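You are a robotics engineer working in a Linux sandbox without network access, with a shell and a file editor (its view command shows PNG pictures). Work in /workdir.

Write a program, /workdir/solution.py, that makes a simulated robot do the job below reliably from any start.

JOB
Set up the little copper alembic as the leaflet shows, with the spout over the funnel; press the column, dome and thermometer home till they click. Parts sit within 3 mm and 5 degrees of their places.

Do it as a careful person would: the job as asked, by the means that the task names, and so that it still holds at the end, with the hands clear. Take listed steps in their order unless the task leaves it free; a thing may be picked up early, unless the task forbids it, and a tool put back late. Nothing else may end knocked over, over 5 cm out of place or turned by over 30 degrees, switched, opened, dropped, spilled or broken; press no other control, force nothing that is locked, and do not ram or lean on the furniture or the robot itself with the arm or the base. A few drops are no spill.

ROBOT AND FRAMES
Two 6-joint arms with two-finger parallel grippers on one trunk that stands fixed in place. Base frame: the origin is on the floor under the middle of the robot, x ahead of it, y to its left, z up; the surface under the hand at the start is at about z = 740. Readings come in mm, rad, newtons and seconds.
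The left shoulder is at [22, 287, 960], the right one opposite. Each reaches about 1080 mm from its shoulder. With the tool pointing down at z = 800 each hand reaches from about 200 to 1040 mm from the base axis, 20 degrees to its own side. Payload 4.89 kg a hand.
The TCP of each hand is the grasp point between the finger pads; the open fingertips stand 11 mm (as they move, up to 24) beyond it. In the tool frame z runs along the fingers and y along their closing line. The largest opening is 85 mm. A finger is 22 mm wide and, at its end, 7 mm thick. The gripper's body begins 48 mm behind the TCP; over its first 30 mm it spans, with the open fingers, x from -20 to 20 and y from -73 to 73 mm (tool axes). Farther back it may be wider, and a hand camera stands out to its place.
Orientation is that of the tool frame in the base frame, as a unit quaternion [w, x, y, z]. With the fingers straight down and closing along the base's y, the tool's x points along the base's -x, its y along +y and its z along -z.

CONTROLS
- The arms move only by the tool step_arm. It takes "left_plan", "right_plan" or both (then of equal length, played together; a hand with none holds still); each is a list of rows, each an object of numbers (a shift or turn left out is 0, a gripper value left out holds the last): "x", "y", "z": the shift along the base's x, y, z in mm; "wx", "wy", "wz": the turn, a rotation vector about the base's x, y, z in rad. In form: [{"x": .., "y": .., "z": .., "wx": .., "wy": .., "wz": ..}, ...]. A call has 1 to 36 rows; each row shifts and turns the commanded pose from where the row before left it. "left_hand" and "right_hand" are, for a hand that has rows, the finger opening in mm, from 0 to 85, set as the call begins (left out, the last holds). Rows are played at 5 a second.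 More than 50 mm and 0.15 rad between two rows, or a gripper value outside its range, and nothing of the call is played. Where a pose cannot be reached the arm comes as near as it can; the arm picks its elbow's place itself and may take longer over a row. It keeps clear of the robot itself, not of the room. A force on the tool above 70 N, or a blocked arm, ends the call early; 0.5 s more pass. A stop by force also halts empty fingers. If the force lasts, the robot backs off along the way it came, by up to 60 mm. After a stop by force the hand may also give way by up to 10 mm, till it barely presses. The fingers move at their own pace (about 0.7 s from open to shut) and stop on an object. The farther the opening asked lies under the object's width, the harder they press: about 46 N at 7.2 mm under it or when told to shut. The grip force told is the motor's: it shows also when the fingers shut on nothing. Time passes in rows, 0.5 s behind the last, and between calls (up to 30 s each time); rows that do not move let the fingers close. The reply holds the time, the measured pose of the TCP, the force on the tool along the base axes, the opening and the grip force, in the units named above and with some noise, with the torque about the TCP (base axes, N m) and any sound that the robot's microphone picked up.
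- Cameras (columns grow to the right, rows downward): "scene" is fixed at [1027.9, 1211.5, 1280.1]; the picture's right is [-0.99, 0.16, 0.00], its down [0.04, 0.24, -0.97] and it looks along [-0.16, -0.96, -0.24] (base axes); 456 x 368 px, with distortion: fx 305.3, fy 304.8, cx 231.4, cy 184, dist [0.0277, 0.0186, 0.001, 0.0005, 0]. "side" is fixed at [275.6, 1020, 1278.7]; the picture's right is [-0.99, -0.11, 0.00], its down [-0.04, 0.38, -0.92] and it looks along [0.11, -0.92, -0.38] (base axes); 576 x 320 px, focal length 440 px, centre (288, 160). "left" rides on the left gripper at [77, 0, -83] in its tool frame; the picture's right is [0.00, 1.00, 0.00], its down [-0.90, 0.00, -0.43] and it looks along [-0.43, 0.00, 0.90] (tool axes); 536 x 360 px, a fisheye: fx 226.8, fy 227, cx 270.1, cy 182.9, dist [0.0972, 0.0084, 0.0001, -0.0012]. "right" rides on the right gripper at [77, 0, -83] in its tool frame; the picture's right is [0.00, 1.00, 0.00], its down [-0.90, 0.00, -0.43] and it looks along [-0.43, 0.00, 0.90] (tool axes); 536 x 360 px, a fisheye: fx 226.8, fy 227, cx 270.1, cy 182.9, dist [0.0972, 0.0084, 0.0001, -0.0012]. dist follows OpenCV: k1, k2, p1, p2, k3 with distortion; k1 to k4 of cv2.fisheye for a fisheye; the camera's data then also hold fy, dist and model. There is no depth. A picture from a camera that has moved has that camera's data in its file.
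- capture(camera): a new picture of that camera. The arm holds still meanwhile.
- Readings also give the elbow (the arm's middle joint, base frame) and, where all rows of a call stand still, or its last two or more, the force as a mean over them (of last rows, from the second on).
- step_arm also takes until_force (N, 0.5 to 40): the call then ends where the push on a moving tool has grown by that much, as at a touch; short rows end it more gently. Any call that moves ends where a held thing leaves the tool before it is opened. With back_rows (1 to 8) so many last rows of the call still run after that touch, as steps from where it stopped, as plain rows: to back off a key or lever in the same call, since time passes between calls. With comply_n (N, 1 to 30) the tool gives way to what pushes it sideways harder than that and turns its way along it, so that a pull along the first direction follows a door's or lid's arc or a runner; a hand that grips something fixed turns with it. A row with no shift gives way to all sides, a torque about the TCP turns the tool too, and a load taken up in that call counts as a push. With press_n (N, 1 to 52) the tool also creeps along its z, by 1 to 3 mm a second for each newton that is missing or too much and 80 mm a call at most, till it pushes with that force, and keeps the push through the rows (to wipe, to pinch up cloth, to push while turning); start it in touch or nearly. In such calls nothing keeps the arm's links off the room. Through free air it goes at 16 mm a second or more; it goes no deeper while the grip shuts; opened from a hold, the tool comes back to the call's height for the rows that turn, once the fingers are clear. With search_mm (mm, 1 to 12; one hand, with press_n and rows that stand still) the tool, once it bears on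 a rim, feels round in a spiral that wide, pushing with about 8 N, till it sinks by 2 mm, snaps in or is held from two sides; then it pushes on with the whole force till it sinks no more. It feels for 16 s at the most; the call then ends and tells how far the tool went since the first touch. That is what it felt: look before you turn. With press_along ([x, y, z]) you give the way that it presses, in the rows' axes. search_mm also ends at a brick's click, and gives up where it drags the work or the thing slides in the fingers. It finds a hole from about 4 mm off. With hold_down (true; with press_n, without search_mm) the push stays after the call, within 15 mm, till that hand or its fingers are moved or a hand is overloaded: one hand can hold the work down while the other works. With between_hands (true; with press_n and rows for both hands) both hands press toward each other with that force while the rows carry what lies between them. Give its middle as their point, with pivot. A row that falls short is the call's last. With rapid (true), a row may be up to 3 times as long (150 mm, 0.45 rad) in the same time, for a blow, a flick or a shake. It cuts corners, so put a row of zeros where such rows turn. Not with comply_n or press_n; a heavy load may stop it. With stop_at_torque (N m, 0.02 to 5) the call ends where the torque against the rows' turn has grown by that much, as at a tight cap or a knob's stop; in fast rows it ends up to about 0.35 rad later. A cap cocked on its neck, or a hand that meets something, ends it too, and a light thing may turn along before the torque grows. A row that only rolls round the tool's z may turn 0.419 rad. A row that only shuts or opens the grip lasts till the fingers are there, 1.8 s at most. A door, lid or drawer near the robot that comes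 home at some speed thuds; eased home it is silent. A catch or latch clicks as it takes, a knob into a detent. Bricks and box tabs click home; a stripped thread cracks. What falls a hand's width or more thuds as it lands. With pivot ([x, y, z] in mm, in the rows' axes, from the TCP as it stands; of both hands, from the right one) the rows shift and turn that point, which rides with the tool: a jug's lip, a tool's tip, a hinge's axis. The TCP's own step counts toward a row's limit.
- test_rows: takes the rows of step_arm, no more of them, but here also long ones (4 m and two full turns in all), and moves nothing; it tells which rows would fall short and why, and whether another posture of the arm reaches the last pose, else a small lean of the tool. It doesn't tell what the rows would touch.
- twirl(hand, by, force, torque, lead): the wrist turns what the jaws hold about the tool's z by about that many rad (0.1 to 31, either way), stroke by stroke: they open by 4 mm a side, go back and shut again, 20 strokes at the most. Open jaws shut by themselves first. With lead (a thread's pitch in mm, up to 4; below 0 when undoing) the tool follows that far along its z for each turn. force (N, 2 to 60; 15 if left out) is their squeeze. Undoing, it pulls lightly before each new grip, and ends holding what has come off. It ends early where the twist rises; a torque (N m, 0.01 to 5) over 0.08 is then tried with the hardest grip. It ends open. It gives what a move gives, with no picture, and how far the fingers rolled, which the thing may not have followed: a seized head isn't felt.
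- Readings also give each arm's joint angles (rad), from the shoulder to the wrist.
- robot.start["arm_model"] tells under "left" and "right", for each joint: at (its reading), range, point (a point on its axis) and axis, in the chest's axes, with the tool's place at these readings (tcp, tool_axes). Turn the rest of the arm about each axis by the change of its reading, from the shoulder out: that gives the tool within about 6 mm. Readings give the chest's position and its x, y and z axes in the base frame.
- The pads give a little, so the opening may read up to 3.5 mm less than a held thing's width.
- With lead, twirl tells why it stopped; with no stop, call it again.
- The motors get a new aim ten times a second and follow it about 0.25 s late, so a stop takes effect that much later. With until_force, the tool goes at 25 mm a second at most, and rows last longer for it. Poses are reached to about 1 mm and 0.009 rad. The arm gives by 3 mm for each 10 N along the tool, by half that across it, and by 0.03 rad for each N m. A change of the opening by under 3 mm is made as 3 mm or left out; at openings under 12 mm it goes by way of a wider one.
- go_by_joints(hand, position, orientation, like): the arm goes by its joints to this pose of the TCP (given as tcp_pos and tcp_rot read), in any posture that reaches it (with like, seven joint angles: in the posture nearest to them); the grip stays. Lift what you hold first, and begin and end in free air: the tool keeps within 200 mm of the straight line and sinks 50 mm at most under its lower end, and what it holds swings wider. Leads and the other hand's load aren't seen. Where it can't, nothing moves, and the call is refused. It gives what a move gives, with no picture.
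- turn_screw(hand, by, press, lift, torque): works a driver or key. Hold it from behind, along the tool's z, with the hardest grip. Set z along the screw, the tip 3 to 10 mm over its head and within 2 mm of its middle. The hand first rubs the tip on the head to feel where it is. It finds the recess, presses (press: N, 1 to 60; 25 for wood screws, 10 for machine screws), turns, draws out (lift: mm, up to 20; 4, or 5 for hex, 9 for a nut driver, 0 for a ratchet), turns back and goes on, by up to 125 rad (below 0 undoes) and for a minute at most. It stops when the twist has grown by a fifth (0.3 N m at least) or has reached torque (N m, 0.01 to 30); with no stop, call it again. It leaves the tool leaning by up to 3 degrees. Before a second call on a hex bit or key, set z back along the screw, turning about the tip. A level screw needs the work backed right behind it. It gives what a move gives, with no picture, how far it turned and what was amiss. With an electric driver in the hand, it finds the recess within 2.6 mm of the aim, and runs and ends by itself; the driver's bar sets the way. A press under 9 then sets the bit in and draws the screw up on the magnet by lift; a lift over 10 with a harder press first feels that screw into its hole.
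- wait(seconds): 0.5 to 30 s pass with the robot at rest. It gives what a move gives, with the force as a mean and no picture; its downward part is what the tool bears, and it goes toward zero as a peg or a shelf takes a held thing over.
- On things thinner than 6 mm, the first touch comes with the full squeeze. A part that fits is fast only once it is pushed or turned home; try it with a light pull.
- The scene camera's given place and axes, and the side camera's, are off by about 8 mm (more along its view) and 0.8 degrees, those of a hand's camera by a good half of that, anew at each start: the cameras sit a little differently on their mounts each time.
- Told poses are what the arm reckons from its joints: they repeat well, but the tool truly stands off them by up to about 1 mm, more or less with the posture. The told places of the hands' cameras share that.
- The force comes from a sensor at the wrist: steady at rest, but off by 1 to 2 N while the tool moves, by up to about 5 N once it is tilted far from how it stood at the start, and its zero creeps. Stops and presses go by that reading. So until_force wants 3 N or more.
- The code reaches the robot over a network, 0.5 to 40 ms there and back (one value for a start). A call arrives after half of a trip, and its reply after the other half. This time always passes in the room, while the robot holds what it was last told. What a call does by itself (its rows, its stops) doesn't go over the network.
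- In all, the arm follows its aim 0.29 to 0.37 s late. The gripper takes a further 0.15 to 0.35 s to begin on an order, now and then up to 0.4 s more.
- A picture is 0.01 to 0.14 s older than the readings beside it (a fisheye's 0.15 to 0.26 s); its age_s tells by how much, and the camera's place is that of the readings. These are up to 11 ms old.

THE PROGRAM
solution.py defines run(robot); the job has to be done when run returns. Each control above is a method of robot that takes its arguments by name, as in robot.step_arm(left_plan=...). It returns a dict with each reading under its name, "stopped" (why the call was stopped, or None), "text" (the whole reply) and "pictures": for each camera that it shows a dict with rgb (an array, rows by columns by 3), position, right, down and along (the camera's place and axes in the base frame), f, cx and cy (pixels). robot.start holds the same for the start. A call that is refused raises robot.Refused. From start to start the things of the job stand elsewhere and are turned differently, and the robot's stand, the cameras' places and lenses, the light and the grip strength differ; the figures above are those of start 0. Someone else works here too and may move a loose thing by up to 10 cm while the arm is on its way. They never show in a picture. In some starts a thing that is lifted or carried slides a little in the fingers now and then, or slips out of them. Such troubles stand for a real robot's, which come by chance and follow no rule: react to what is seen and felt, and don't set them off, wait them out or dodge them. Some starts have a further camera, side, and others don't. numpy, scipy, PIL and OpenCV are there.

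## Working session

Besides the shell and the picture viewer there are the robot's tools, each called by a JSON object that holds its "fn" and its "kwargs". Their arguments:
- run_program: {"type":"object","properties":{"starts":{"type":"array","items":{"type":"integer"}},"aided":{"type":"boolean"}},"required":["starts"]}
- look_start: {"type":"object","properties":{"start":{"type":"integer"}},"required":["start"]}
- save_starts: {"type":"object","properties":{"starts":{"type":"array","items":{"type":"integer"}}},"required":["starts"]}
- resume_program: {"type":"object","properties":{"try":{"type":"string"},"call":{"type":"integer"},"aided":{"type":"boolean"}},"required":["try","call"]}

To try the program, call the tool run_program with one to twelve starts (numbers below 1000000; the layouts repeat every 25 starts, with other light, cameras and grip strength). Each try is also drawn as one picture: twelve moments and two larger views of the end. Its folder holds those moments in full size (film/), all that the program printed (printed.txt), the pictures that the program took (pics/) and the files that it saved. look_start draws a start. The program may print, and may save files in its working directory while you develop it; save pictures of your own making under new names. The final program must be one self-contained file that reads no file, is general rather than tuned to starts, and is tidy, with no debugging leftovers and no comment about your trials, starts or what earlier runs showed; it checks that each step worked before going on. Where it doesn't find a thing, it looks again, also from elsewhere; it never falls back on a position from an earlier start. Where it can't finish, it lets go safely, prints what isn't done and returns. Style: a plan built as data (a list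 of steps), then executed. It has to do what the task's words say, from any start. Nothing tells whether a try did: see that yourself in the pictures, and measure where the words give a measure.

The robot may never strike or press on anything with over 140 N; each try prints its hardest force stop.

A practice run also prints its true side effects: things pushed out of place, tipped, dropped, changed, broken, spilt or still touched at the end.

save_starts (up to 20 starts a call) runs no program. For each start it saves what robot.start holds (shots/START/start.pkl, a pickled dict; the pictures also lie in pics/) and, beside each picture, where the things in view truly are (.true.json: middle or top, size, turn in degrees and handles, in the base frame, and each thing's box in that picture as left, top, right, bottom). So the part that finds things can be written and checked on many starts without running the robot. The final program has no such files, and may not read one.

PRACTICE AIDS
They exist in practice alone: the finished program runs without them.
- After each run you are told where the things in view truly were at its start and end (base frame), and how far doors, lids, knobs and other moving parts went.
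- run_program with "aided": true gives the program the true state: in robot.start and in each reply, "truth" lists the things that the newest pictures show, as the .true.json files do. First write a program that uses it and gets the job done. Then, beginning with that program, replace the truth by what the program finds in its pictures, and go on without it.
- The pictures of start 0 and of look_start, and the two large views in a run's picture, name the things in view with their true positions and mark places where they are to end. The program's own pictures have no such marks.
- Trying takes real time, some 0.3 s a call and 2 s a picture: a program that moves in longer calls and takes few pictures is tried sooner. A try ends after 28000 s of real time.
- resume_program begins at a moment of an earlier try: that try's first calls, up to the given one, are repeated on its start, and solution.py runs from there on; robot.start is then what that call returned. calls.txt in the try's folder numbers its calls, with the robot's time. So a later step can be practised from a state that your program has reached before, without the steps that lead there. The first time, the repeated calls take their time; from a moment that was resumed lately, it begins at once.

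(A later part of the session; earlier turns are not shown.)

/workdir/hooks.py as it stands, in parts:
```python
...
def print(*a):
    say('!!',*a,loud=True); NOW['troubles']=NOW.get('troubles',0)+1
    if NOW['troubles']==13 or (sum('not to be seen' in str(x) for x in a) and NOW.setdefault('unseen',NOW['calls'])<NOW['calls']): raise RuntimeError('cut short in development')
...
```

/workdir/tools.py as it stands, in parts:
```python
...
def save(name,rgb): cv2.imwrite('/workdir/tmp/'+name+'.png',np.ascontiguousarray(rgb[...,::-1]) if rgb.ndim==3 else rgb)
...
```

{"fn": "run_program", "kwargs": {"starts": [412,409,405,416,419,420]}}

```text
start 412: the program ran to its end; ended at 1293 s after 455 calls; force stops 0; side effects: none; picture: runs/022_start412/film.png
truly, at the start (base frame, mm): spirit burner middle [759.0, 197.0, 761.0], turned 87.0 degrees; iron trivet middle [407.0, 108.0, 781.0], turned 95.0 degrees; still pot middle [456.0, 279.0, 791.0], turned -74.0 degrees; herb sieve middle [599.0, -90.0, 769.0], turned -61.0 degrees; cooler stand middle [1002.0, -159.0, 803.0], turned -27.0 degrees; coil cooler middle [1073.0, -303.0, 786.0], turned -84.0 degrees; little flask middle [829.0, -211.0, 781.0], turned -49.0 degrees; little funnel middle [893.0, -179.0, 768.0], turned 139.0 degrees; swan neck middle [695.0, -193.0, 819.0], turned -45.0 degrees; still column middle [558.0, 151.0, 776.0], turned -153.0 degrees; onion dome middle [499.0, -2.0, 793.0], turned -1.0 degrees; still thermometer middle [1008.0, -372.0, 754.0], turned 77.0 degrees; little blue t-shirt middle [674.0, 438.0, 775.0], its own corners (two of the hem, then the upper outer ends) [[620.0, 386.0, 742.0], [663.0, 436.0, 741.0], [776.0, 411.0, 741.0], [575.0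, 455.0, 741.0]], the middle of its top edge [753.0, 485.0, 742.0], 21% lying open; alembic work board middle [721.0, -57.0, 790.0], turned -45.0 degrees; stone slab middle [760.0, -18.0, 764.0], turned -45.0 degrees
truly, at the end (base frame, mm): spirit burner middle [721.0, 43.0, 793.0], turned 87.0 degrees; iron trivet middle [721.0, 43.0, 803.0], turned 140.0 degrees; still pot middle [721.0, 42.0, 872.0], turned -102.0 degrees; herb sieve middle [722.0, 43.0, 914.0], turned -56.0 degrees; cooler stand middle [841.0, -57.0, 825.0], turned 49.0 degrees; coil cooler middle [828.0, -71.0, 914.0], turned -44.0 degrees; little flask middle [792.0, -106.0, 803.0], turned -34.0 degrees; little funnel middle [793.0, -106.0, 838.0], turned -161.0 degrees; swan neck middle [782.0, -7.0, 1010.0], turned -40.0 degrees; still column middle [721.0, 42.0, 931.0], turned -167.0 degrees; onion dome middle [721.0, 42.0, 988.0], turned 17.0 degrees; still thermometer middle [721.0, 42.0, 1078.0], turned -149.0 degrees
The alembic is set up.

start 409: the program ran to its end; ended at 1374 s after 480 calls; force stops 0; side effects: none; picture: runs/022_start409/film.png
truly, at the start (base frame, mm): spirit burner middle [868.0, 177.0, 761.0], turned 134.0 degrees; iron trivet middle [545.0, 436.0, 781.0], turned 104.0 degrees; still pot middle [750.0, 468.0, 792.0], turned 19.0 degrees; herb sieve middle [567.0, 145.0, 769.0], turned 88.0 degrees; cooler stand middle [785.0, -157.0, 803.0], turned 11.0 degrees; coil cooler middle [799.0, -390.0, 787.0], turned 23.0 degrees; little flask middle [523.0, -298.0, 781.0], turned 103.0 degrees; little funnel middle [636.0, -239.0, 768.0], turned 170.0 degrees; swan neck middle [555.0, -28.0, 819.0], turned -90.0 degrees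; still column middle [716.0, 323.0, 776.0], turned 93.0 degrees; onion dome middle [524.0, 268.0, 793.0], turned -164.0 degrees; still thermometer middle [517.0, -179.0, 764.0], turned 173.0 degrees; alembic work board middle [670.0, 50.0, 790.0], turned -90.0 degrees; stone slab middle [725.0, 50.0, 764.0], turned -90.0 degrees
truly, at the end (base frame, mm): spirit burner middle [740.0, 119.0, 793.0], turned 134.0 degrees; iron trivet middle [740.0, 120.0, 803.0], turned 119.0 degrees; still pot middle [740.0, 120.0, 872.0], turned 7.0 degrees; herb sieve middle [741.0, 120.0, 914.0], turned 89.0 degrees; cooler stand middle [755.0, -35.0, 825.0], turned 10.0 degrees; coil cooler middle [734.0, -35.0, 914.0], turned -90.0 degrees; little flask middle [685.0, -36.0, 803.0], turned 118.0 degrees; little funnel middle [686.0, -35.0, 838.0], turned -175.0 degrees; swan neck middle [747.0, 42.0, 1010.0], turned -85.0 degrees; still column middle [740.0, 120.0, 931.0], turned 64.0 degrees; onion dome middle [740.0, 120.0, 988.0], turned -179.0 degrees; still thermometer middle [739.0, 119.0, 1079.0], turned -113.0 degrees
While setting the cooler: the cooler is not where it was
The alembic is set up.

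start 405: the program ran to its end; ended at 1340 s after 465 calls; force stops 0; side effects: none; picture: runs/022_start405/film.png
truly, at the start (base frame, mm): spirit burner middle [531.0, 235.0, 771.0], turned -100.0 degrees; iron trivet middle [274.0, 392.0, 779.0], turned -109.0 degrees; still pot middle [498.0, 428.0, 791.0], turned -179.0 degrees; herb sieve middle [296.0, 73.0, 769.0], turned -120.0 degrees; cooler stand middle [642.0, 42.0, 793.0], turned -137.0 degrees; coil cooler middle [541.0, -328.0, 792.0], turned -63.0 degrees; little flask middle [317.0, -231.0, 781.0], turned -18.0 degrees; little funnel middle [371.0, -416.0, 753.0], turned -16.0 degrees; swan neck middle [305.0, -78.0, 819.0], turned -90.0 degrees; still column middle [435.0, 215.0, 776.0], turned -90.0 degrees; onion dome middle [315.0, 207.0, 793.0], turned -90.0 degrees; still thermometer middle [242.0, -323.0, 754.0], turned -81.0 degrees; alembic leaflet middle [731.0, -242.0, 873.0], turned -92.0 degrees; stone slab middle [475.0, 0.0, 764.0], turned -90.0 degrees; little blue t-shirt middle [736.0, 383.0, 775.0], its own corners (two of the hem, then the upper outer ends) [[661.0, 384.0, 742.0], [727.0, 390.0, 741.0], [789.0, 291.0, 741.0], [678.0, 465.0, 741.0]], the middle of its top edge [826.0, 360.0, 742.0], 21% lying open; alembic work board middle [420.0, 0.0, 790.0], turned -90.0 degrees
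truly, at the end (base frame, mm): spirit burner middle [491.0, 69.0, 793.0], turned -101.0 degrees; iron trivet middle [491.0, 70.0, 803.0], turned 28.0 degrees; still pot middle [491.0, 70.0, 872.0], turned 108.0 degrees; herb sieve middle [492.0, 70.0, 914.0], turned -120.0 degrees; cooler stand middle [505.0, -85.0, 825.0], turned -108.0 degrees; coil cooler middle [485.0, -86.0, 914.0], turned -88.0 degrees; little flask middle [436.0, -85.0, 803.0], turned -2.0 degrees; little funnel middle [435.0, -85.0, 838.0], turned -122.0 degrees; swan neck middle [498.0, -8.0, 1010.0], turned -86.0 degrees; still column middle [491.0, 70.0, 931.0], turned -91.0 degrees; onion dome middle [491.0, 70.0, 988.0], turned -105.0 degrees; still thermometer middle [490.0, 69.0, 1079.0], turned 144.0 degrees
The alembic is set up.

start 416: the program ran to its end; ended at 1303 s after 458 calls; force stops 0; side effects: none; picture: runs/022_start416/film.png
truly, at the start (base frame, mm): spirit burner middle [629.0, 78.0, 761.0], turned -109.0 degrees; iron trivet middle [353.0, 410.0, 780.0], turned -141.0 degrees; still pot middle [535.0, 374.0, 795.0], turned -126.0 degrees; herb sieve middle [267.0, 87.0, 769.0], turned -43.0 degrees; cooler stand middle [530.0, -225.0, 803.0], turned -90.0 degrees; coil cooler middle [505.0, -380.0, 792.0], turned -113.0 degrees; little flask middle [451.0, -198.0, 781.0], turned 8.0 degrees; little funnel middle [335.0, -407.0, 758.0], turned -20.0 degrees; swan neck middle [305.0, -78.0, 819.0], turned -90.0 degrees; still column middle [435.0, 215.0, 776.0], turned -90.0 degrees; onion dome middle [280.0, 222.0, 793.0], turned 80.0 degrees; still thermometer middle [252.0, -266.0, 764.0], turned -67.0 degrees; little blue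 t-shirt middle [736.0, 383.0, 775.0], its own corners (two of the hem, then the upper outer ends) [[661.0, 384.0, 742.0], [727.0, 390.0, 741.0], [789.0, 291.0, 741.0], [678.0, 465.0, 741.0]], the middle of its top edge [826.0, 360.0, 742.0], 21% lying open; alembic leaflet middle [758.0, -213.0, 873.0], turned -76.0 degrees; stone slab middle [475.0, 0.0, 764.0], turned -90.0 degrees; alembic work board middle [420.0, 0.0, 790.0], turned -90.0 degrees
truly, at the end (base frame, mm): spirit burner middle [490.0, 70.0, 793.0], turned -93.0 degrees; iron trivet middle [489.0, 71.0, 803.0], turned -6.0 degrees; still pot middle [490.0, 70.0, 872.0], turned -140.0 degrees; herb sieve middle [491.0, 70.0, 914.0], turned -87.0 degrees; cooler stand middle [505.0, -85.0, 825.0], turned -91.0 degrees; coil cooler middle [486.0, -86.0, 914.0], turned -89.0 degrees; little flask middle [436.0, -85.0, 803.0], turned 24.0 degrees; little funnel middle [436.0, -85.0, 838.0], turned 131.0 degrees; swan neck middle [498.0, -7.0, 1010.0], turned -84.0 degrees; still column middle [490.0, 70.0, 931.0], turned -134.0 degrees; onion dome middle [490.0, 70.0, 988.0], turned 65.0 degrees; still thermometer middle [490.0, 71.0, 1079.0], turned 172.0 degrees
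The alembic is set up.

start 419: the program ran to its end; ended at 1359 s after 478 calls; force stops 0; side effects: none; picture: runs/022_start419/film.png
truly, at the start (base frame, mm): spirit burner middle [629.0, 72.0, 761.0], turned -146.0 degrees; iron trivet middle [346.0, 408.0, 780.0], turned 77.0 degrees; still pot middle [480.0, 394.0, 795.0], turned -11.0 degrees; herb sieve middle [338.0, 69.0, 769.0], turned 162.0 degrees; cooler stand middle [530.0, -225.0, 803.0], turned -90.0 degrees; coil cooler middle [473.0, -421.0, 789.0], turned 128.0 degrees; little flask middle [325.0, -337.0, 781.0], turned -124.0 degrees; little funnel middle [240.0, -219.0, 758.0], turned -12.0 degrees; swan neck middle [305.0, -78.0, 819.0], turned -90.0 degrees; still column middle [435.0, 215.0, 776.0], turned -90.0 degrees; onion dome middle [293.0, 239.0, 793.0], turned -143.0 degrees; still thermometer middle [334.0, -196.0, 764.0], turned 0.0 degrees; little blue t-shirt middle [736.0, 383.0, 775.0], its own corners (two of the hem, then the upper outer ends) [[661.0, 384.0, 742.0], [727.0, 390.0, 741.0], [789.0, 291.0, 741.0], [678.0, 465.0, 741.0]], the middle of its top edge [826.0, 360.0, 742.0], 21% lying open; alembic leaflet middle [755.0, -235.0, 873.0], turned -84.0 degrees; stone slab middle [475.0, 0.0, 764.0], turned -90.0 degrees; alembic work board middle [420.0, 0.0, 790.0], turned -90.0 degrees
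truly, at the end (base frame, mm): spirit burner middle [491.0, 71.0, 793.0], turned -116.0 degrees; iron trivet middle [490.0, 70.0, 803.0], turned -149.0 degrees; still pot middle [490.0, 70.0, 872.0], turned -25.0 degrees; herb sieve middle [490.0, 70.0, 914.0], turned 86.0 degrees; cooler stand middle [505.0, -84.0, 825.0], turned -90.0 degrees; coil cooler middle [484.0, -84.0, 914.0], turned -90.0 degrees; little flask middle [435.0, -85.0, 803.0], turned 162.0 degrees; little funnel middle [435.0, -84.0, 838.0], turned 93.0 degrees; swan neck middle [498.0, -7.0, 1010.0], turned -85.0 degrees; still column middle [490.0, 70.0, 931.0], turned -121.0 degrees; onion dome middle [490.0, 70.0, 988.0], turned -154.0 degrees; still thermometer middle [490.0, 70.0, 1079.0], turned 29.0 degrees
While setting the burner: the burner has been moved
The alembic is set up.

start 420: the program ran to its end; ended at 1355 s after 476 calls; force stops 0; side effects: none; picture: runs/022_start420/film.png
truly, at the start (base frame, mm): spirit burner middle [731.0, 75.0, 761.0], turned -32.0 degrees; iron trivet middle [404.0, 475.0, 777.0], turned 140.0 degrees; still pot middle [585.0, 416.0, 795.0], turned -1.0 degrees; herb sieve middle [435.0, 124.0, 769.0], turned 2.0 degrees; cooler stand middle [568.0, -161.0, 803.0], turned 66.0 degrees; coil cooler middle [645.0, -287.0, 792.0], turned -70.0 degrees; little flask middle [493.0, -380.0, 771.0], turned 156.0 degrees; little funnel middle [441.0, -301.0, 768.0], turned -13.0 degrees; swan neck middle [405.0, -28.0, 819.0], turned -90.0 degrees; still column middle [449.0, 347.0, 776.0], turned 176.0 degrees; onion dome middle [365.0, 222.0, 793.0], turned -5.0 degrees; still thermometer middle [445.0, -192.0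, 764.0], turned -157.0 degrees; little blue t-shirt middle [836.0, 433.0, 775.0], its own corners (two of the hem, then the upper outer ends) [[761.0, 434.0, 742.0], [827.0, 440.0, 741.0], [889.0, 341.0, 741.0], [778.0, 515.0, 741.0]], the middle of its top edge [926.0, 410.0, 742.0], 21% lying open; stone slab middle [575.0, 50.0, 764.0], turned -90.0 degrees; alembic work board middle [520.0, 50.0, 790.0], turned -90.0 degrees; alembic leaflet middle [854.0, -206.0, 873.0], turned -99.0 degrees
truly, at the end (base frame, mm): spirit burner middle [590.0, 120.0, 793.0], turned -16.0 degrees; iron trivet middle [590.0, 121.0, 803.0], turned 152.0 degrees; still pot middle [590.0, 120.0, 872.0], turned -16.0 degrees; herb sieve middle [591.0, 120.0, 914.0], turned -28.0 degrees; cooler stand middle [604.0, -35.0, 825.0], turned 66.0 degrees; coil cooler middle [585.0, -36.0, 914.0], turned -90.0 degrees; little flask middle [535.0, -35.0, 803.0], turned -99.0 degrees; little funnel middle [535.0, -36.0, 838.0], turned 3.0 degrees; swan neck middle [598.0, 43.0, 1010.0], turned -85.0 degrees; still column middle [590.0, 120.0, 931.0], turned 175.0 degrees; onion dome middle [590.0, 120.0, 988.0], turned -4.0 degrees; still thermometer middle [591.0, 120.0, 1078.0], turned -116.0 degrees
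While setting the sieve: the sieve has been moved
The alembic is set up.
```

```bash
cd /workdir; md5sum solution.py tmp/sol_final_candidate.py; wc -l solution.py; ls runs | tail -12
```

```text
6ed93a23028e360fb2066f5b4b06fd3a  solution.py
6ed93a23028e360fb2066f5b4b06fd3a  tmp/sol_final_candidate.py
1749 solution.py
021_start300
021_start302
021_start315
021_start318
021_start321
021_start324
022_start405
022_start409
022_start412
022_start416
022_start419
022_start420
```

{"fn": "run_program", "kwargs": {"starts": [400,403,410,414,422,406]}}

```text
start 400: the program ran to its end; ended at 1406 s after 479 calls; force stops 0; side effects: none; picture: runs/023_start400/film.png
truly, at the start (base frame, mm): spirit burner middle [664.0, 76.0, 761.0], turned 149.0 degrees; iron trivet middle [391.0, 320.0, 781.0], turned 126.0 degrees; still pot middle [612.0, 206.0, 795.0], turned -87.0 degrees; herb sieve middle [352.0, 41.0, 769.0], turned 8.0 degrees; cooler stand middle [580.0, -275.0, 803.0], turned -90.0 degrees; coil cooler middle [522.0, -378.0, 792.0], turned -112.0 degrees; little flask middle [411.0, -444.0, 781.0], turned -123.0 degrees; little funnel middle [436.0, -274.0, 768.0], turned 117.0 degrees; swan neck middle [355.0, -128.0, 819.0], turned -90.0 degrees; still column middle [485.0, 165.0, 776.0], turned -90.0 degrees; onion dome middle [365.0, 157.0, 793.0], turned -90.0 degrees; still thermometer middle [334.0, -273.0, 764.0], turned -46.0 degrees; little blue t-shirt middle [786.0, 333.0, 775.0], its own corners (two of the hem, then the upper outer ends) [[711.0, 335.0, 742.0], [777.0, 340.0, 741.0], [839.0, 242.0, 741.0], [728.0, 416.0, 741.0]], the middle of its top edge [876.0, 310.0, 742.0], 21% lying open; alembic leaflet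 middle [819.0, -211.0, 873.0], turned -96.0 degrees; stone slab middle [525.0, -50.0, 764.0], turned -90.0 degrees; alembic work board middle [470.0, -50.0, 790.0], turned -90.0 degrees
truly, at the end (base frame, mm): spirit burner middle [540.0, 20.0, 793.0], turned 148.0 degrees; iron trivet middle [541.0, 21.0, 803.0], turned 126.0 degrees; still pot middle [540.0, 21.0, 872.0], turned -87.0 degrees; herb sieve middle [540.0, 21.0, 914.0], turned 67.0 degrees; cooler stand middle [555.0, -134.0, 825.0], turned -90.0 degrees; coil cooler middle [534.0, -135.0, 914.0], turned -90.0 degrees; little flask middle [485.0, -135.0, 803.0], turned -78.0 degrees; little funnel middle [485.0, -136.0, 838.0], turned 133.0 degrees; swan neck middle [548.0, -56.0, 1010.0], turned -85.0 degrees; still column middle [540.0, 21.0, 931.0], turned -90.0 degrees; onion dome middle [540.0, 21.0, 988.0], turned -105.0 degrees; still thermometer middle [541.0, 21.0, 1078.0], turned -1.0 degrees
While setting the sieve: the sieve slipped out of the fingers
The alembic is set up.

start 403: the program ran to its end; ended at 1326 s after 453 calls; force stops 0; side effects: none; picture: runs/023_start403/film.png
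truly, at the start (base frame, mm): spirit burner middle [676.0, 235.0, 761.0], turned -16.0 degrees; iron trivet middle [413.0, 385.0, 781.0], turned -18.0 degrees; still pot middle [552.0, 402.0, 795.0], turned 14.0 degrees; herb sieve middle [355.0, 160.0, 769.0], turned -90.0 degrees; cooler stand middle [538.0, -206.0, 803.0], turned -173.0 degrees; coil cooler middle [588.0, -325.0, 792.0], turned -161.0 degrees; little flask middle [466.0, -337.0, 781.0], turned 132.0 degrees; little funnel middle [304.0, -143.0, 768.0], turned -177.0 degrees; swan neck middle [355.0, -28.0, 819.0], turned -90.0 degrees; still column middle [485.0, 265.0, 776.0], turned -90.0 degrees; onion dome middle [365.0, 257.0, 793.0], turned -90.0 degrees; still thermometer middle [353.0, -312.0, 764.0], turned 122.0 degrees; stone slab middle [525.0, 50.0, 764.0], turned -90.0 degrees; alembic leaflet middle [788.0, -199.0, 873.0], turned -84.0 degrees; alembic work board middle [470.0, 50.0, 790.0], turned -90.0 degrees; little blue t-shirt middle [786.0, 433.0, 775.0], its own corners (two of the hem, then the upper outer ends) [[711.0, 434.0, 742.0], [777.0, 440.0, 741.0], [839.0, 341.0, 741.0], [728.0, 515.0, 741.0]], the middle of its top edge [876.0, 410.0, 742.0], 21% lying open
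truly, at the end (base frame, mm): spirit burner middle [541.0, 120.0, 793.0], turned -15.0 degrees; iron trivet middle [540.0, 121.0, 803.0], turned -19.0 degrees; still pot middle [540.0, 120.0, 872.0], turned -1.0 degrees; herb sieve middle [540.0, 121.0, 914.0], turned -106.0 degrees; cooler stand middle [555.0, -35.0, 825.0], turned -98.0 degrees; coil cooler middle [535.0, -34.0, 914.0], turned -90.0 degrees; little flask middle [485.0, -35.0, 803.0], turned 162.0 degrees; little funnel middle [484.0, -34.0, 838.0], turned -57.0 degrees; swan neck middle [547.0, 44.0, 1010.0], turned -85.0 degrees; still column middle [540.0, 120.0, 931.0], turned -90.0 degrees; onion dome middle [540.0, 120.0, 988.0], turned -105.0 degrees; still thermometer middle [540.0, 121.0, 1079.0], turned 167.0 degrees
The alembic is set up.

start 410: the program ran to its end; ended at 1290 s after 457 calls; force stops 0; side effects: none; picture: runs/023_start410/film.png
truly, at the start (base frame, mm): spirit burner middle [613.0, 178.0, 766.0], turned -40.0 degrees; iron trivet middle [327.0, 384.0, 781.0], turned 141.0 degrees; still pot middle [532.0, 348.0, 795.0], turned -22.0 degrees; herb sieve middle [263.0, 61.0, 769.0], turned 176.0 degrees; cooler stand middle [551.0, -234.0, 803.0], turned -3.0 degrees; coil cooler middle [512.0, -417.0, 790.0], turned 138.0 degrees; little flask middle [325.0, -226.0, 781.0], turned 88.0 degrees; little funnel middle [323.0, -394.0, 768.0], turned 21.0 degrees; swan neck middle [305.0, -78.0, 819.0], turned -90.0 degrees; still column middle [435.0, 215.0, 776.0], turned -90.0 degrees; onion dome middle [315.0, 207.0, 793.0], turned -90.0 degrees; still thermometer middle [239.0, -268.0, 754.0], turned 180.0 degrees; alembic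 leaflet middle [731.0, -246.0, 873.0], turned -83.0 degrees; little blue t-shirt middle [736.0, 383.0, 775.0], its own corners (two of the hem, then the upper outer ends) [[661.0, 384.0, 742.0], [727.0, 390.0, 741.0], [789.0, 291.0, 741.0], [678.0, 465.0, 741.0]], the middle of its top edge [826.0, 360.0, 742.0], 21% lying open; stone slab middle [475.0, 0.0, 764.0], turned -90.0 degrees; alembic work board middle [420.0, 0.0, 790.0], turned -90.0 degrees
truly, at the end (base frame, mm): spirit burner middle [491.0, 70.0, 793.0], turned -29.0 degrees; iron trivet middle [491.0, 71.0, 803.0], turned -143.0 degrees; still pot middle [491.0, 70.0, 872.0], turned -82.0 degrees; herb sieve middle [490.0, 70.0, 914.0], turned -153.0 degrees; cooler stand middle [506.0, -85.0, 825.0], turned -3.0 degrees; coil cooler middle [485.0, -85.0, 914.0], turned -88.0 degrees; little flask middle [436.0, -85.0, 803.0], turned 97.0 degrees; little funnel middle [436.0, -85.0, 838.0], turned 155.0 degrees; swan neck middle [498.0, -7.0, 1010.0], turned -85.0 degrees; still column middle [491.0, 70.0, 931.0], turned -120.0 degrees; onion dome middle [491.0, 70.0, 988.0], turned -105.0 degrees; still thermometer middle [491.0, 70.0, 1079.0], turned 60.0 degrees
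The alembic is set up.

start 414: the program ran to its end; ended at 1334 s after 468 calls; force stops 0; side effects: none; picture: runs/023_start414/film.png
truly, at the start (base frame, mm): spirit burner middle [612.0, 85.0, 761.0], turned 12.0 degrees; iron trivet middle [377.0, 364.0, 781.0], turned 85.0 degrees; still pot middle [531.0, 423.0, 791.0], turned -27.0 degrees; herb sieve middle [270.0, 64.0, 769.0], turned 121.0 degrees; cooler stand middle [530.0, -225.0, 803.0], turned -90.0 degrees; coil cooler middle [509.0, -335.0, 792.0], turned -90.0 degrees; little flask middle [325.0, -368.0, 781.0], turned -8.0 degrees; little funnel middle [412.0, -301.0, 768.0], turned -37.0 degrees; swan neck middle [305.0, -78.0, 819.0], turned -90.0 degrees; still column middle [435.0, 215.0, 776.0], turned -90.0 degrees; onion dome middle [315.0, 207.0, 793.0], turned -90.0 degrees; still thermometer middle [257.0, -300.0, 764.0], turned -62.0 degrees; alembic leaflet middle [735.0, -273.0, 873.0], turned -94.0 degrees; stone slab middle [475.0, 0.0, 764.0], turned -90.0 degrees; little blue t-shirt middle [736.0, 383.0, 775.0], its own corners (two of the hem, then the upper outer ends) [[661.0, 384.0, 742.0], [727.0, 390.0, 741.0], [789.0, 291.0, 741.0], [678.0, 465.0, 741.0]], the middle of its top edge [826.0, 360.0, 742.0], 21% lying open; alembic work board middle [420.0, 0.0, 790.0], turned -90.0 degrees
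truly, at the end (base frame, mm): spirit burner middle [491.0, 70.0, 793.0], turned 12.0 degrees; iron trivet middle [490.0, 71.0, 803.0], turned 85.0 degrees; still pot middle [490.0, 70.0, 872.0], turned -101.0 degrees; herb sieve middle [490.0, 71.0, 914.0], turned 165.0 degrees; cooler stand middle [505.0, -84.0, 825.0], turned -91.0 degrees; coil cooler middle [485.0, -85.0, 914.0], turned -90.0 degrees; little flask middle [435.0, -85.0, 803.0], turned -97.0 degrees; little funnel middle [435.0, -85.0, 838.0], turned -35.0 degrees; swan neck middle [498.0, -8.0, 1010.0], turned -84.0 degrees; still column middle [490.0, 70.0, 931.0], turned -90.0 degrees; onion dome middle [490.0, 70.0, 988.0], turned -106.0 degrees; still thermometer middle [490.0, 70.0, 1079.0], turned 162.0 degrees
While setting the funnel: the cooler has been moved
The alembic is set up.

start 422: the program ran to its end; ended at 1348 s after 462 calls; force stops 0; side effects: none; picture: runs/023_start422/film.png
truly, at the start (base frame, mm): spirit burner middle [622.0, 261.0, 771.0], turned -116.0 degrees; iron trivet middle [473.0, 443.0, 781.0], turned -19.0 degrees; still pot middle [607.0, 445.0, 795.0], turned 174.0 degrees; herb sieve middle [355.0, 160.0, 769.0], turned -90.0 degrees; cooler stand middle [570.0, -376.0, 798.0], turned -77.0 degrees; coil cooler middle [579.0, -261.0, 792.0], turned -93.0 degrees; little flask middle [311.0, -149.0, 781.0], turned -87.0 degrees; little funnel middle [336.0, -279.0, 768.0], turned 62.0 degrees; swan neck middle [355.0, -28.0, 819.0], turned -90.0 degrees; still column middle [507.0, 323.0, 776.0], turned -110.0 degrees; onion dome middle [365.0, 257.0, 793.0], turned -90.0 degrees; still thermometer middle [429.0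, -340.0, 764.0], turned -133.0 degrees; alembic leaflet middle [826.0, -217.0, 873.0], turned -79.0 degrees; stone slab middle [525.0, 50.0, 764.0], turned -90.0 degrees; alembic work board middle [470.0, 50.0, 790.0], turned -90.0 degrees; little blue t-shirt middle [786.0, 433.0, 775.0], its own corners (two of the hem, then the upper outer ends) [[711.0, 434.0, 742.0], [777.0, 440.0, 741.0], [839.0, 341.0, 741.0], [728.0, 515.0, 741.0]], the middle of its top edge [876.0, 410.0, 742.0], 21% lying open
truly, at the end (base frame, mm): spirit burner middle [540.0, 120.0, 793.0], turned -116.0 degrees; iron trivet middle [540.0, 121.0, 803.0], turned -34.0 degrees; still pot middle [541.0, 120.0, 872.0], turned 159.0 degrees; herb sieve middle [540.0, 119.0, 914.0], turned -30.0 degrees; cooler stand middle [555.0, -34.0, 825.0], turned 102.0 degrees; coil cooler middle [535.0, -35.0, 914.0], turned -89.0 degrees; little flask middle [485.0, -34.0, 803.0], turned 168.0 degrees; little funnel middle [486.0, -34.0, 838.0], turned 77.0 degrees; swan neck middle [547.0, 43.0, 1010.0], turned -85.0 degrees; still column middle [541.0, 120.0, 931.0], turned -125.0 degrees; onion dome middle [541.0, 120.0, 988.0], turned -105.0 degrees; still thermometer middle [540.0, 120.0, 1079.0], turned -87.0 degrees
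The alembic is set up.

start 406: the program ran to its end; ended at 1356 s after 466 calls; force stops 0; side effects: none; picture: runs/023_start406/film.png
truly, at the start (base frame, mm): spirit burner middle [633.0, 41.0, 761.0], turned -127.0 degrees; iron trivet middle [346.0, 269.0, 781.0], turned 51.0 degrees; still pot middle [526.0, 312.0, 793.0], turned -135.0 degrees; herb sieve middle [333.0, 10.0, 769.0], turned 38.0 degrees; cooler stand middle [530.0, -325.0, 803.0], turned -90.0 degrees; coil cooler middle [466.0, -467.0, 792.0], turned -161.0 degrees; little flask middle [374.0, -356.0, 781.0], turned 45.0 degrees; little funnel middle [338.0, -498.0, 768.0], turned -33.0 degrees; swan neck middle [305.0, -178.0, 819.0], turned -90.0 degrees; still column middle [405.0, 135.0, 776.0], turned -35.0 degrees; onion dome middle [275.0, 127.0, 793.0], turned -31.0 degrees; still thermometer middle [238.0, -294.0, 754.0], turned -26.0 degrees; alembic leaflet middle [748.0, -322.0, 873.0], turned -87.0 degrees; little blue t-shirt middle [736.0, 283.0, 775.0], its own corners (two of the hem, then the upper outer ends) [[661.0, 285.0, 742.0], [727.0, 290.0, 741.0], [789.0, 192.0, 741.0], [678.0, 365.0, 741.0]], the middle of its top edge [826.0, 260.0, 742.0], 21% lying open; stone slab middle [475.0, -100.0, 764.0], turned -90.0 degrees; alembic work board middle [420.0, -100.0, 790.0], turned -90.0 degrees
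truly, at the end (base frame, mm): spirit burner middle [490.0, -30.0, 793.0], turned -112.0 degrees; iron trivet middle [489.0, -29.0, 803.0], turned 66.0 degrees; still pot middle [491.0, -29.0, 872.0], turned 170.0 degrees; herb sieve middle [491.0, -29.0, 914.0], turned 71.0 degrees; cooler stand middle [505.0, -185.0, 825.0], turned -60.0 degrees; coil cooler middle [485.0, -185.0, 914.0], turned -90.0 degrees; little flask middle [435.0, -184.0, 803.0], turned 75.0 degrees; little funnel middle [435.0, -185.0, 838.0], turned 25.0 degrees; swan neck middle [498.0, -107.0, 1010.0], turned -84.0 degrees; still column middle [491.0, -29.0, 931.0], turned -50.0 degrees; onion dome middle [491.0, -29.0, 988.0], turned -61.0 degrees; still thermometer middle [490.0, -29.0, 1079.0], turned -144.0 degrees; alembic work board middle [420.0, -100.0, 790.0], turned -90.0 degrees; stone slab middle [475.0, -100.0, 764.0], turned -90.0 degrees
The alembic is set up.
```

```bash
cd /workdir; md5sum solution.py; ls runs/023_start400 runs/023_start400/film; python3 -c "
from PIL import Image
im=Image.open('runs/023_start400/film.png'); print(im.size)
"; cat runs/023_start400/printed.txt; grep -n -i -E "thud|click|crack" runs/023_start400/calls.txt | head -20
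```

```text
6ed93a23028e360fb2066f5b4b06fd3a  solution.py
runs/023_start400:
calls.txt
film
film.png
pics
printed.txt
solution.py

runs/023_start400/film:
00_0s.png
01_41s.png
02_86s.png
03_140s.png
04_227s.png
05_324s.png
06_458s.png
07_644s.png
08_896s.png
09_1049s.png
10_1226s.png
11_1406s.png
(1280, 1000)
While setting the sieve: the sieve slipped out of the fingers
The alembic is set up.
```

View /workdir/runs/023_start400/film.png

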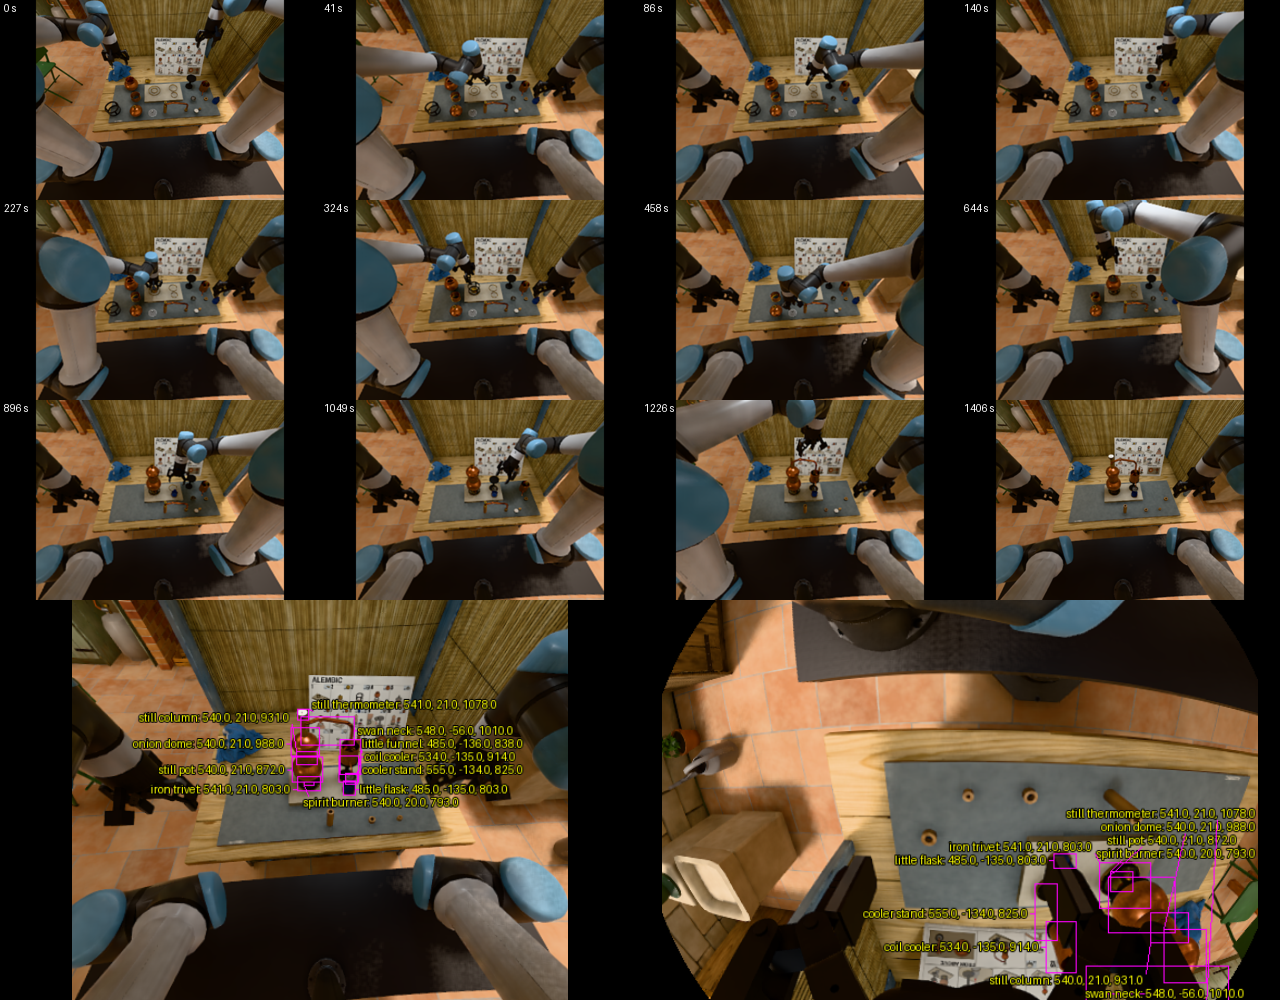

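```bash
cd /workdir; head -5 runs/023_start400/calls.txt; wc -l runs/023_start400/calls.txt; awk 'NR>=150 && NR<=235' runs/023_start400/calls.txt | cut -c1-170; cat tmp/calls.py | head -30
```

```text
1 6.1 s step_arm
2 11.9 s step_arm
3 11.9 s capture
4 19.3 s step_arm
5 19.3 s capture
479 runs/023_start400/calls.txt
150 473.7 s step_arm
151 476.4 s step_arm
152 479.8 s step_arm
153 481.3 s step_arm
154 486.9 s step_arm
155 492.4 s step_arm
156 492.4 s capture
157 497.2 s step_arm
158 502.0 s step_arm
159 502.0 s capture
160 508.2 s step_arm
161 514.3 s step_arm
162 514.3 s capture
163 519.6 s step_arm
164 525.1 s step_arm
165 525.2 s capture
166 531.2 s step_arm
167 531.2 s capture
168 544.7 s step_arm
169 550.2 s step_arm
170 550.3 s capture
171 557.1 s step_arm
172 557.1 s capture
173 562.7 s step_arm
174 568.2 s step_arm
175 568.2 s capture
176 573.0 s step_arm
177 573.0 s capture
178 580.4 s step_arm
179 580.4 s capture
180 587.8 s step_arm
181 587.8 s capture
182 590.3 s step_arm
183 594.2 s step_arm
184 594.3 s capture
185 596.8 s step_arm
186 596.8 s capture
187 600.1 s step_arm
188 604.1 s step_arm
189 607.2 s step_arm
190 607.2 s capture
191 609.3 s step_arm
192 611.0 s step_arm
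193 612.5 s step_arm
194 617.7 s step_arm
195 620.5 s step_arm
196 622.8 s step_arm
197 624.7 s step_arm
198 628.1 s step_arm
199 630.4 s step_arm
200 630.4 s capture
201 637.8 s step_arm
202 637.9 s capture
203 643.7 s step_arm
204 643.7 s capture
205 648.9 s step_arm
206 648.9 s capture
207 656.3 s step_arm
208 656.3 s capture
209 660.0 s step_arm
210 660.0 s capture
211 662.7 s step_arm
212 666.7 s step_arm
213 666.7 s capture
214 669.3 s step_arm
215 669.3 s capture
216 672.6 s step_arm
217 679.0 s step_arm
218 681.2 s step_arm
219 681.2 s capture
220 683.4 s step_arm
221 685.4 s step_arm
222 686.9 s step_arm
223 692.7 s step_arm
224 695.0 s step_arm
225 697.4 s step_arm
226 699.7 s step_arm
227 702.0 s step_arm
228 704.4 s step_arm
229 706.3 s step_arm
230 709.6 s step_arm
231 711.8 s step_arm
232 711.8 s capture
233 719.2 s step_arm
234 719.2 s capture
235 725.9 s step_arm
import sys,pickle,glob,numpy as np
L=pickle.load(open(glob.glob(f'/workdir/runs/{sys.argv[1]}*/log.pkl')[0],'rb'))
for c in L['calls']:
    if int(sys.argv[2])<=c['n']<=int(sys.argv[3]):
        print(c['n'],c['tag'].split('/')[-1],c['rows'],{k:v for k,v in c['ask'].items() if k!='press_along'},c['tcp_pos'],'gap',c['finger_gap'],'F',c['wrist_force'],'M',c['wrist_torque'],(c['stopped'] or '')[:50])
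```

```bash
cd /workdir; for d in runs/022_* runs/023_*; do echo "== $d: $(md5sum < $d/solution.py | cut -c1-8)"; cat $d/printed.txt; done; python3 - <<'E'
from PIL import Image, ImageDraw
import glob
ds=sorted(glob.glob('runs/022_*'))+sorted(glob.glob('runs/023_*'))
f=sorted(glob.glob(ds[0]+'/film/*.png'))[-1]
print(Image.open(f).size)
E
```

```text
== runs/022_start405: 6ed93a23
The alembic is set up.
== runs/022_start409: 6ed93a23
While setting the cooler: the cooler is not where it was
The alembic is set up.
== runs/022_start412: 6ed93a23
The alembic is set up.
== runs/022_start416: 6ed93a23
The alembic is set up.
== runs/022_start419: 6ed93a23
While setting the burner: the burner has been moved
The alembic is set up.
== runs/022_start420: 6ed93a23
While setting the sieve: the sieve has been moved
The alembic is set up.
== runs/023_start400: 6ed93a23
While setting the sieve: the sieve slipped out of the fingers
The alembic is set up.
== runs/023_start403: 6ed93a23
The alembic is set up.
== runs/023_start406: 6ed93a23
The alembic is set up.
== runs/023_start410: 6ed93a23
The alembic is set up.
== runs/023_start414: 6ed93a23
While setting the funnel: the cooler has been moved
The alembic is set up.
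== runs/023_start422: 6ed93a23
The alembic is set up.
(640, 400)
```

```bash
cd /workdir; ls runs/023_start400/pics | sed -n 40,110p | tr '\n' ' '; python3 - <<'E'
from PIL import Image, ImageDraw
import glob
ds=sorted(glob.glob('runs/022_*'))+sorted(glob.glob('runs/023_*'))
W,H=260,240
sheet=Image.new('RGB',(W*4,H*3))
for i,d in enumerate(ds):
    f=sorted(glob.glob(d+'/film/*.png'))[-1]
    im=Image.open(f).convert('RGB').crop((215,70,435,273)).resize((W,H),Image.LANCZOS)
    ImageDraw.Draw(im).text((4,4),d[-3:],fill=(255,255,0))
    sheet.paste(im,((i%4)*W,(i//4)*H))
sheet.save('tmp/ends_final.png')
E
```

```text
061_right.png 065_left.json 065_left.png 069_left.json 069_left.png 072_left.json 072_left.png 075_left.json 075_left.png 077_left.json 077_left.png 081_left.json 081_left.png 091_left.json 091_left.png 094_left.json 094_left.png 098_left.json 098_left.png 100_left.json 100_left.png 104_left.json 104_left.png 106_left.json 106_left.png 109_left.json 109_left.png 111_left.json 111_left.png 115_left.json 115_left.png 125_left.json 125_left.png 128_left.json 128_left.png 130_left.json 130_left.png 132_left.json 132_left.png 136_left.json 136_left.png 138_left.json 138_left.png 141_left.json 141_left.png 143_left.json 143_left.png 147_left.json 147_left.png 157_left.json 157_left.png 159_left.json 159_left.png 163_left.json 163_left.png 166_right.json 166_right.png 168_right.json 168_right.png 172_right.json 172_right.png 174_right.json 174_right.png 176_right.json 176_right.png 179_right.json 179_right.png 182_right.json 182_right.png 184_right.json 184_right.png 
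```

View /workdir/tmp/ends_final.png

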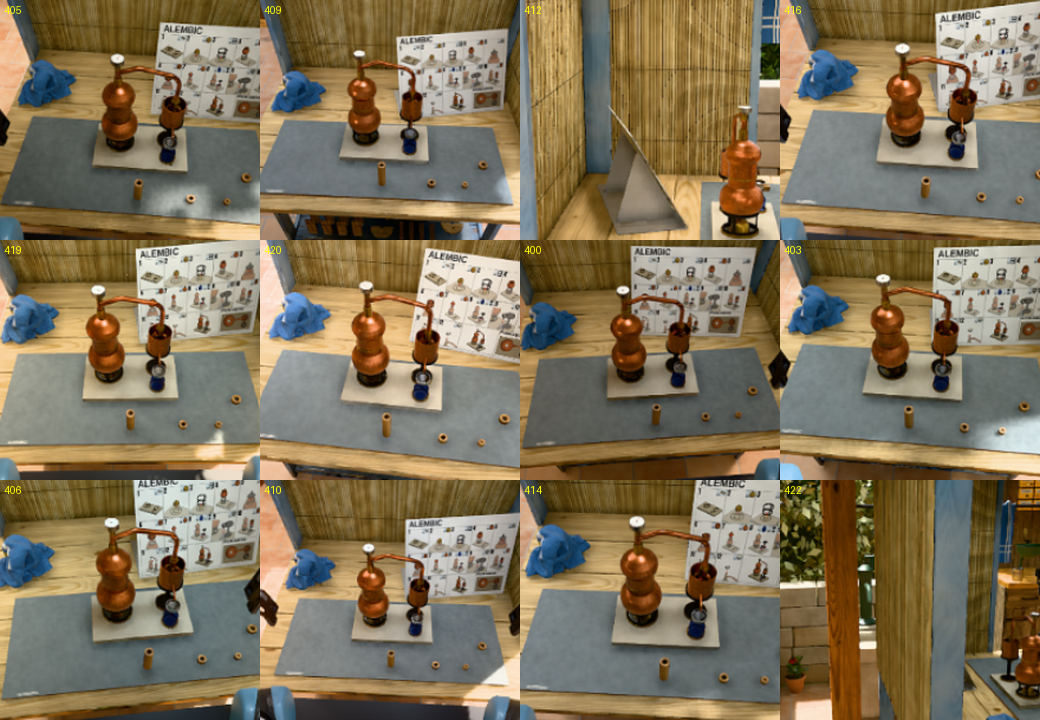

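```bash
cd /workdir; python3 - <<'E'
from PIL import Image, ImageDraw
import glob
sheet=Image.new('RGB',(1280,800))
for i,d in enumerate(['runs/022_start412','runs/023_start422']):
    im=Image.open(d+'/film.png').convert('RGB').crop((0,600,1280,1000))
    sheet.paste(im,(0,400*i))
sheet.save('tmp/ends_two.png')
names=['141_left','143_left','147_left','157_left','159_left','163_left','166_right','168_right','172_right','174_right','176_right','179_right']
W,H=402,270
sheet=Image.new('RGB',(W*3,H*4))
for i,n in enumerate(names):
    im=Image.open(f'runs/023_start400/pics/{n}.png').convert('RGB').resize((W,H))
    ImageDraw.Draw(im).text((4,4),n,fill=(255,255,0))
    sheet.paste(im,((i%3)*W,(i//3)*H))
sheet.save('tmp/slip400.png')
E
```

```text
(no output)
```

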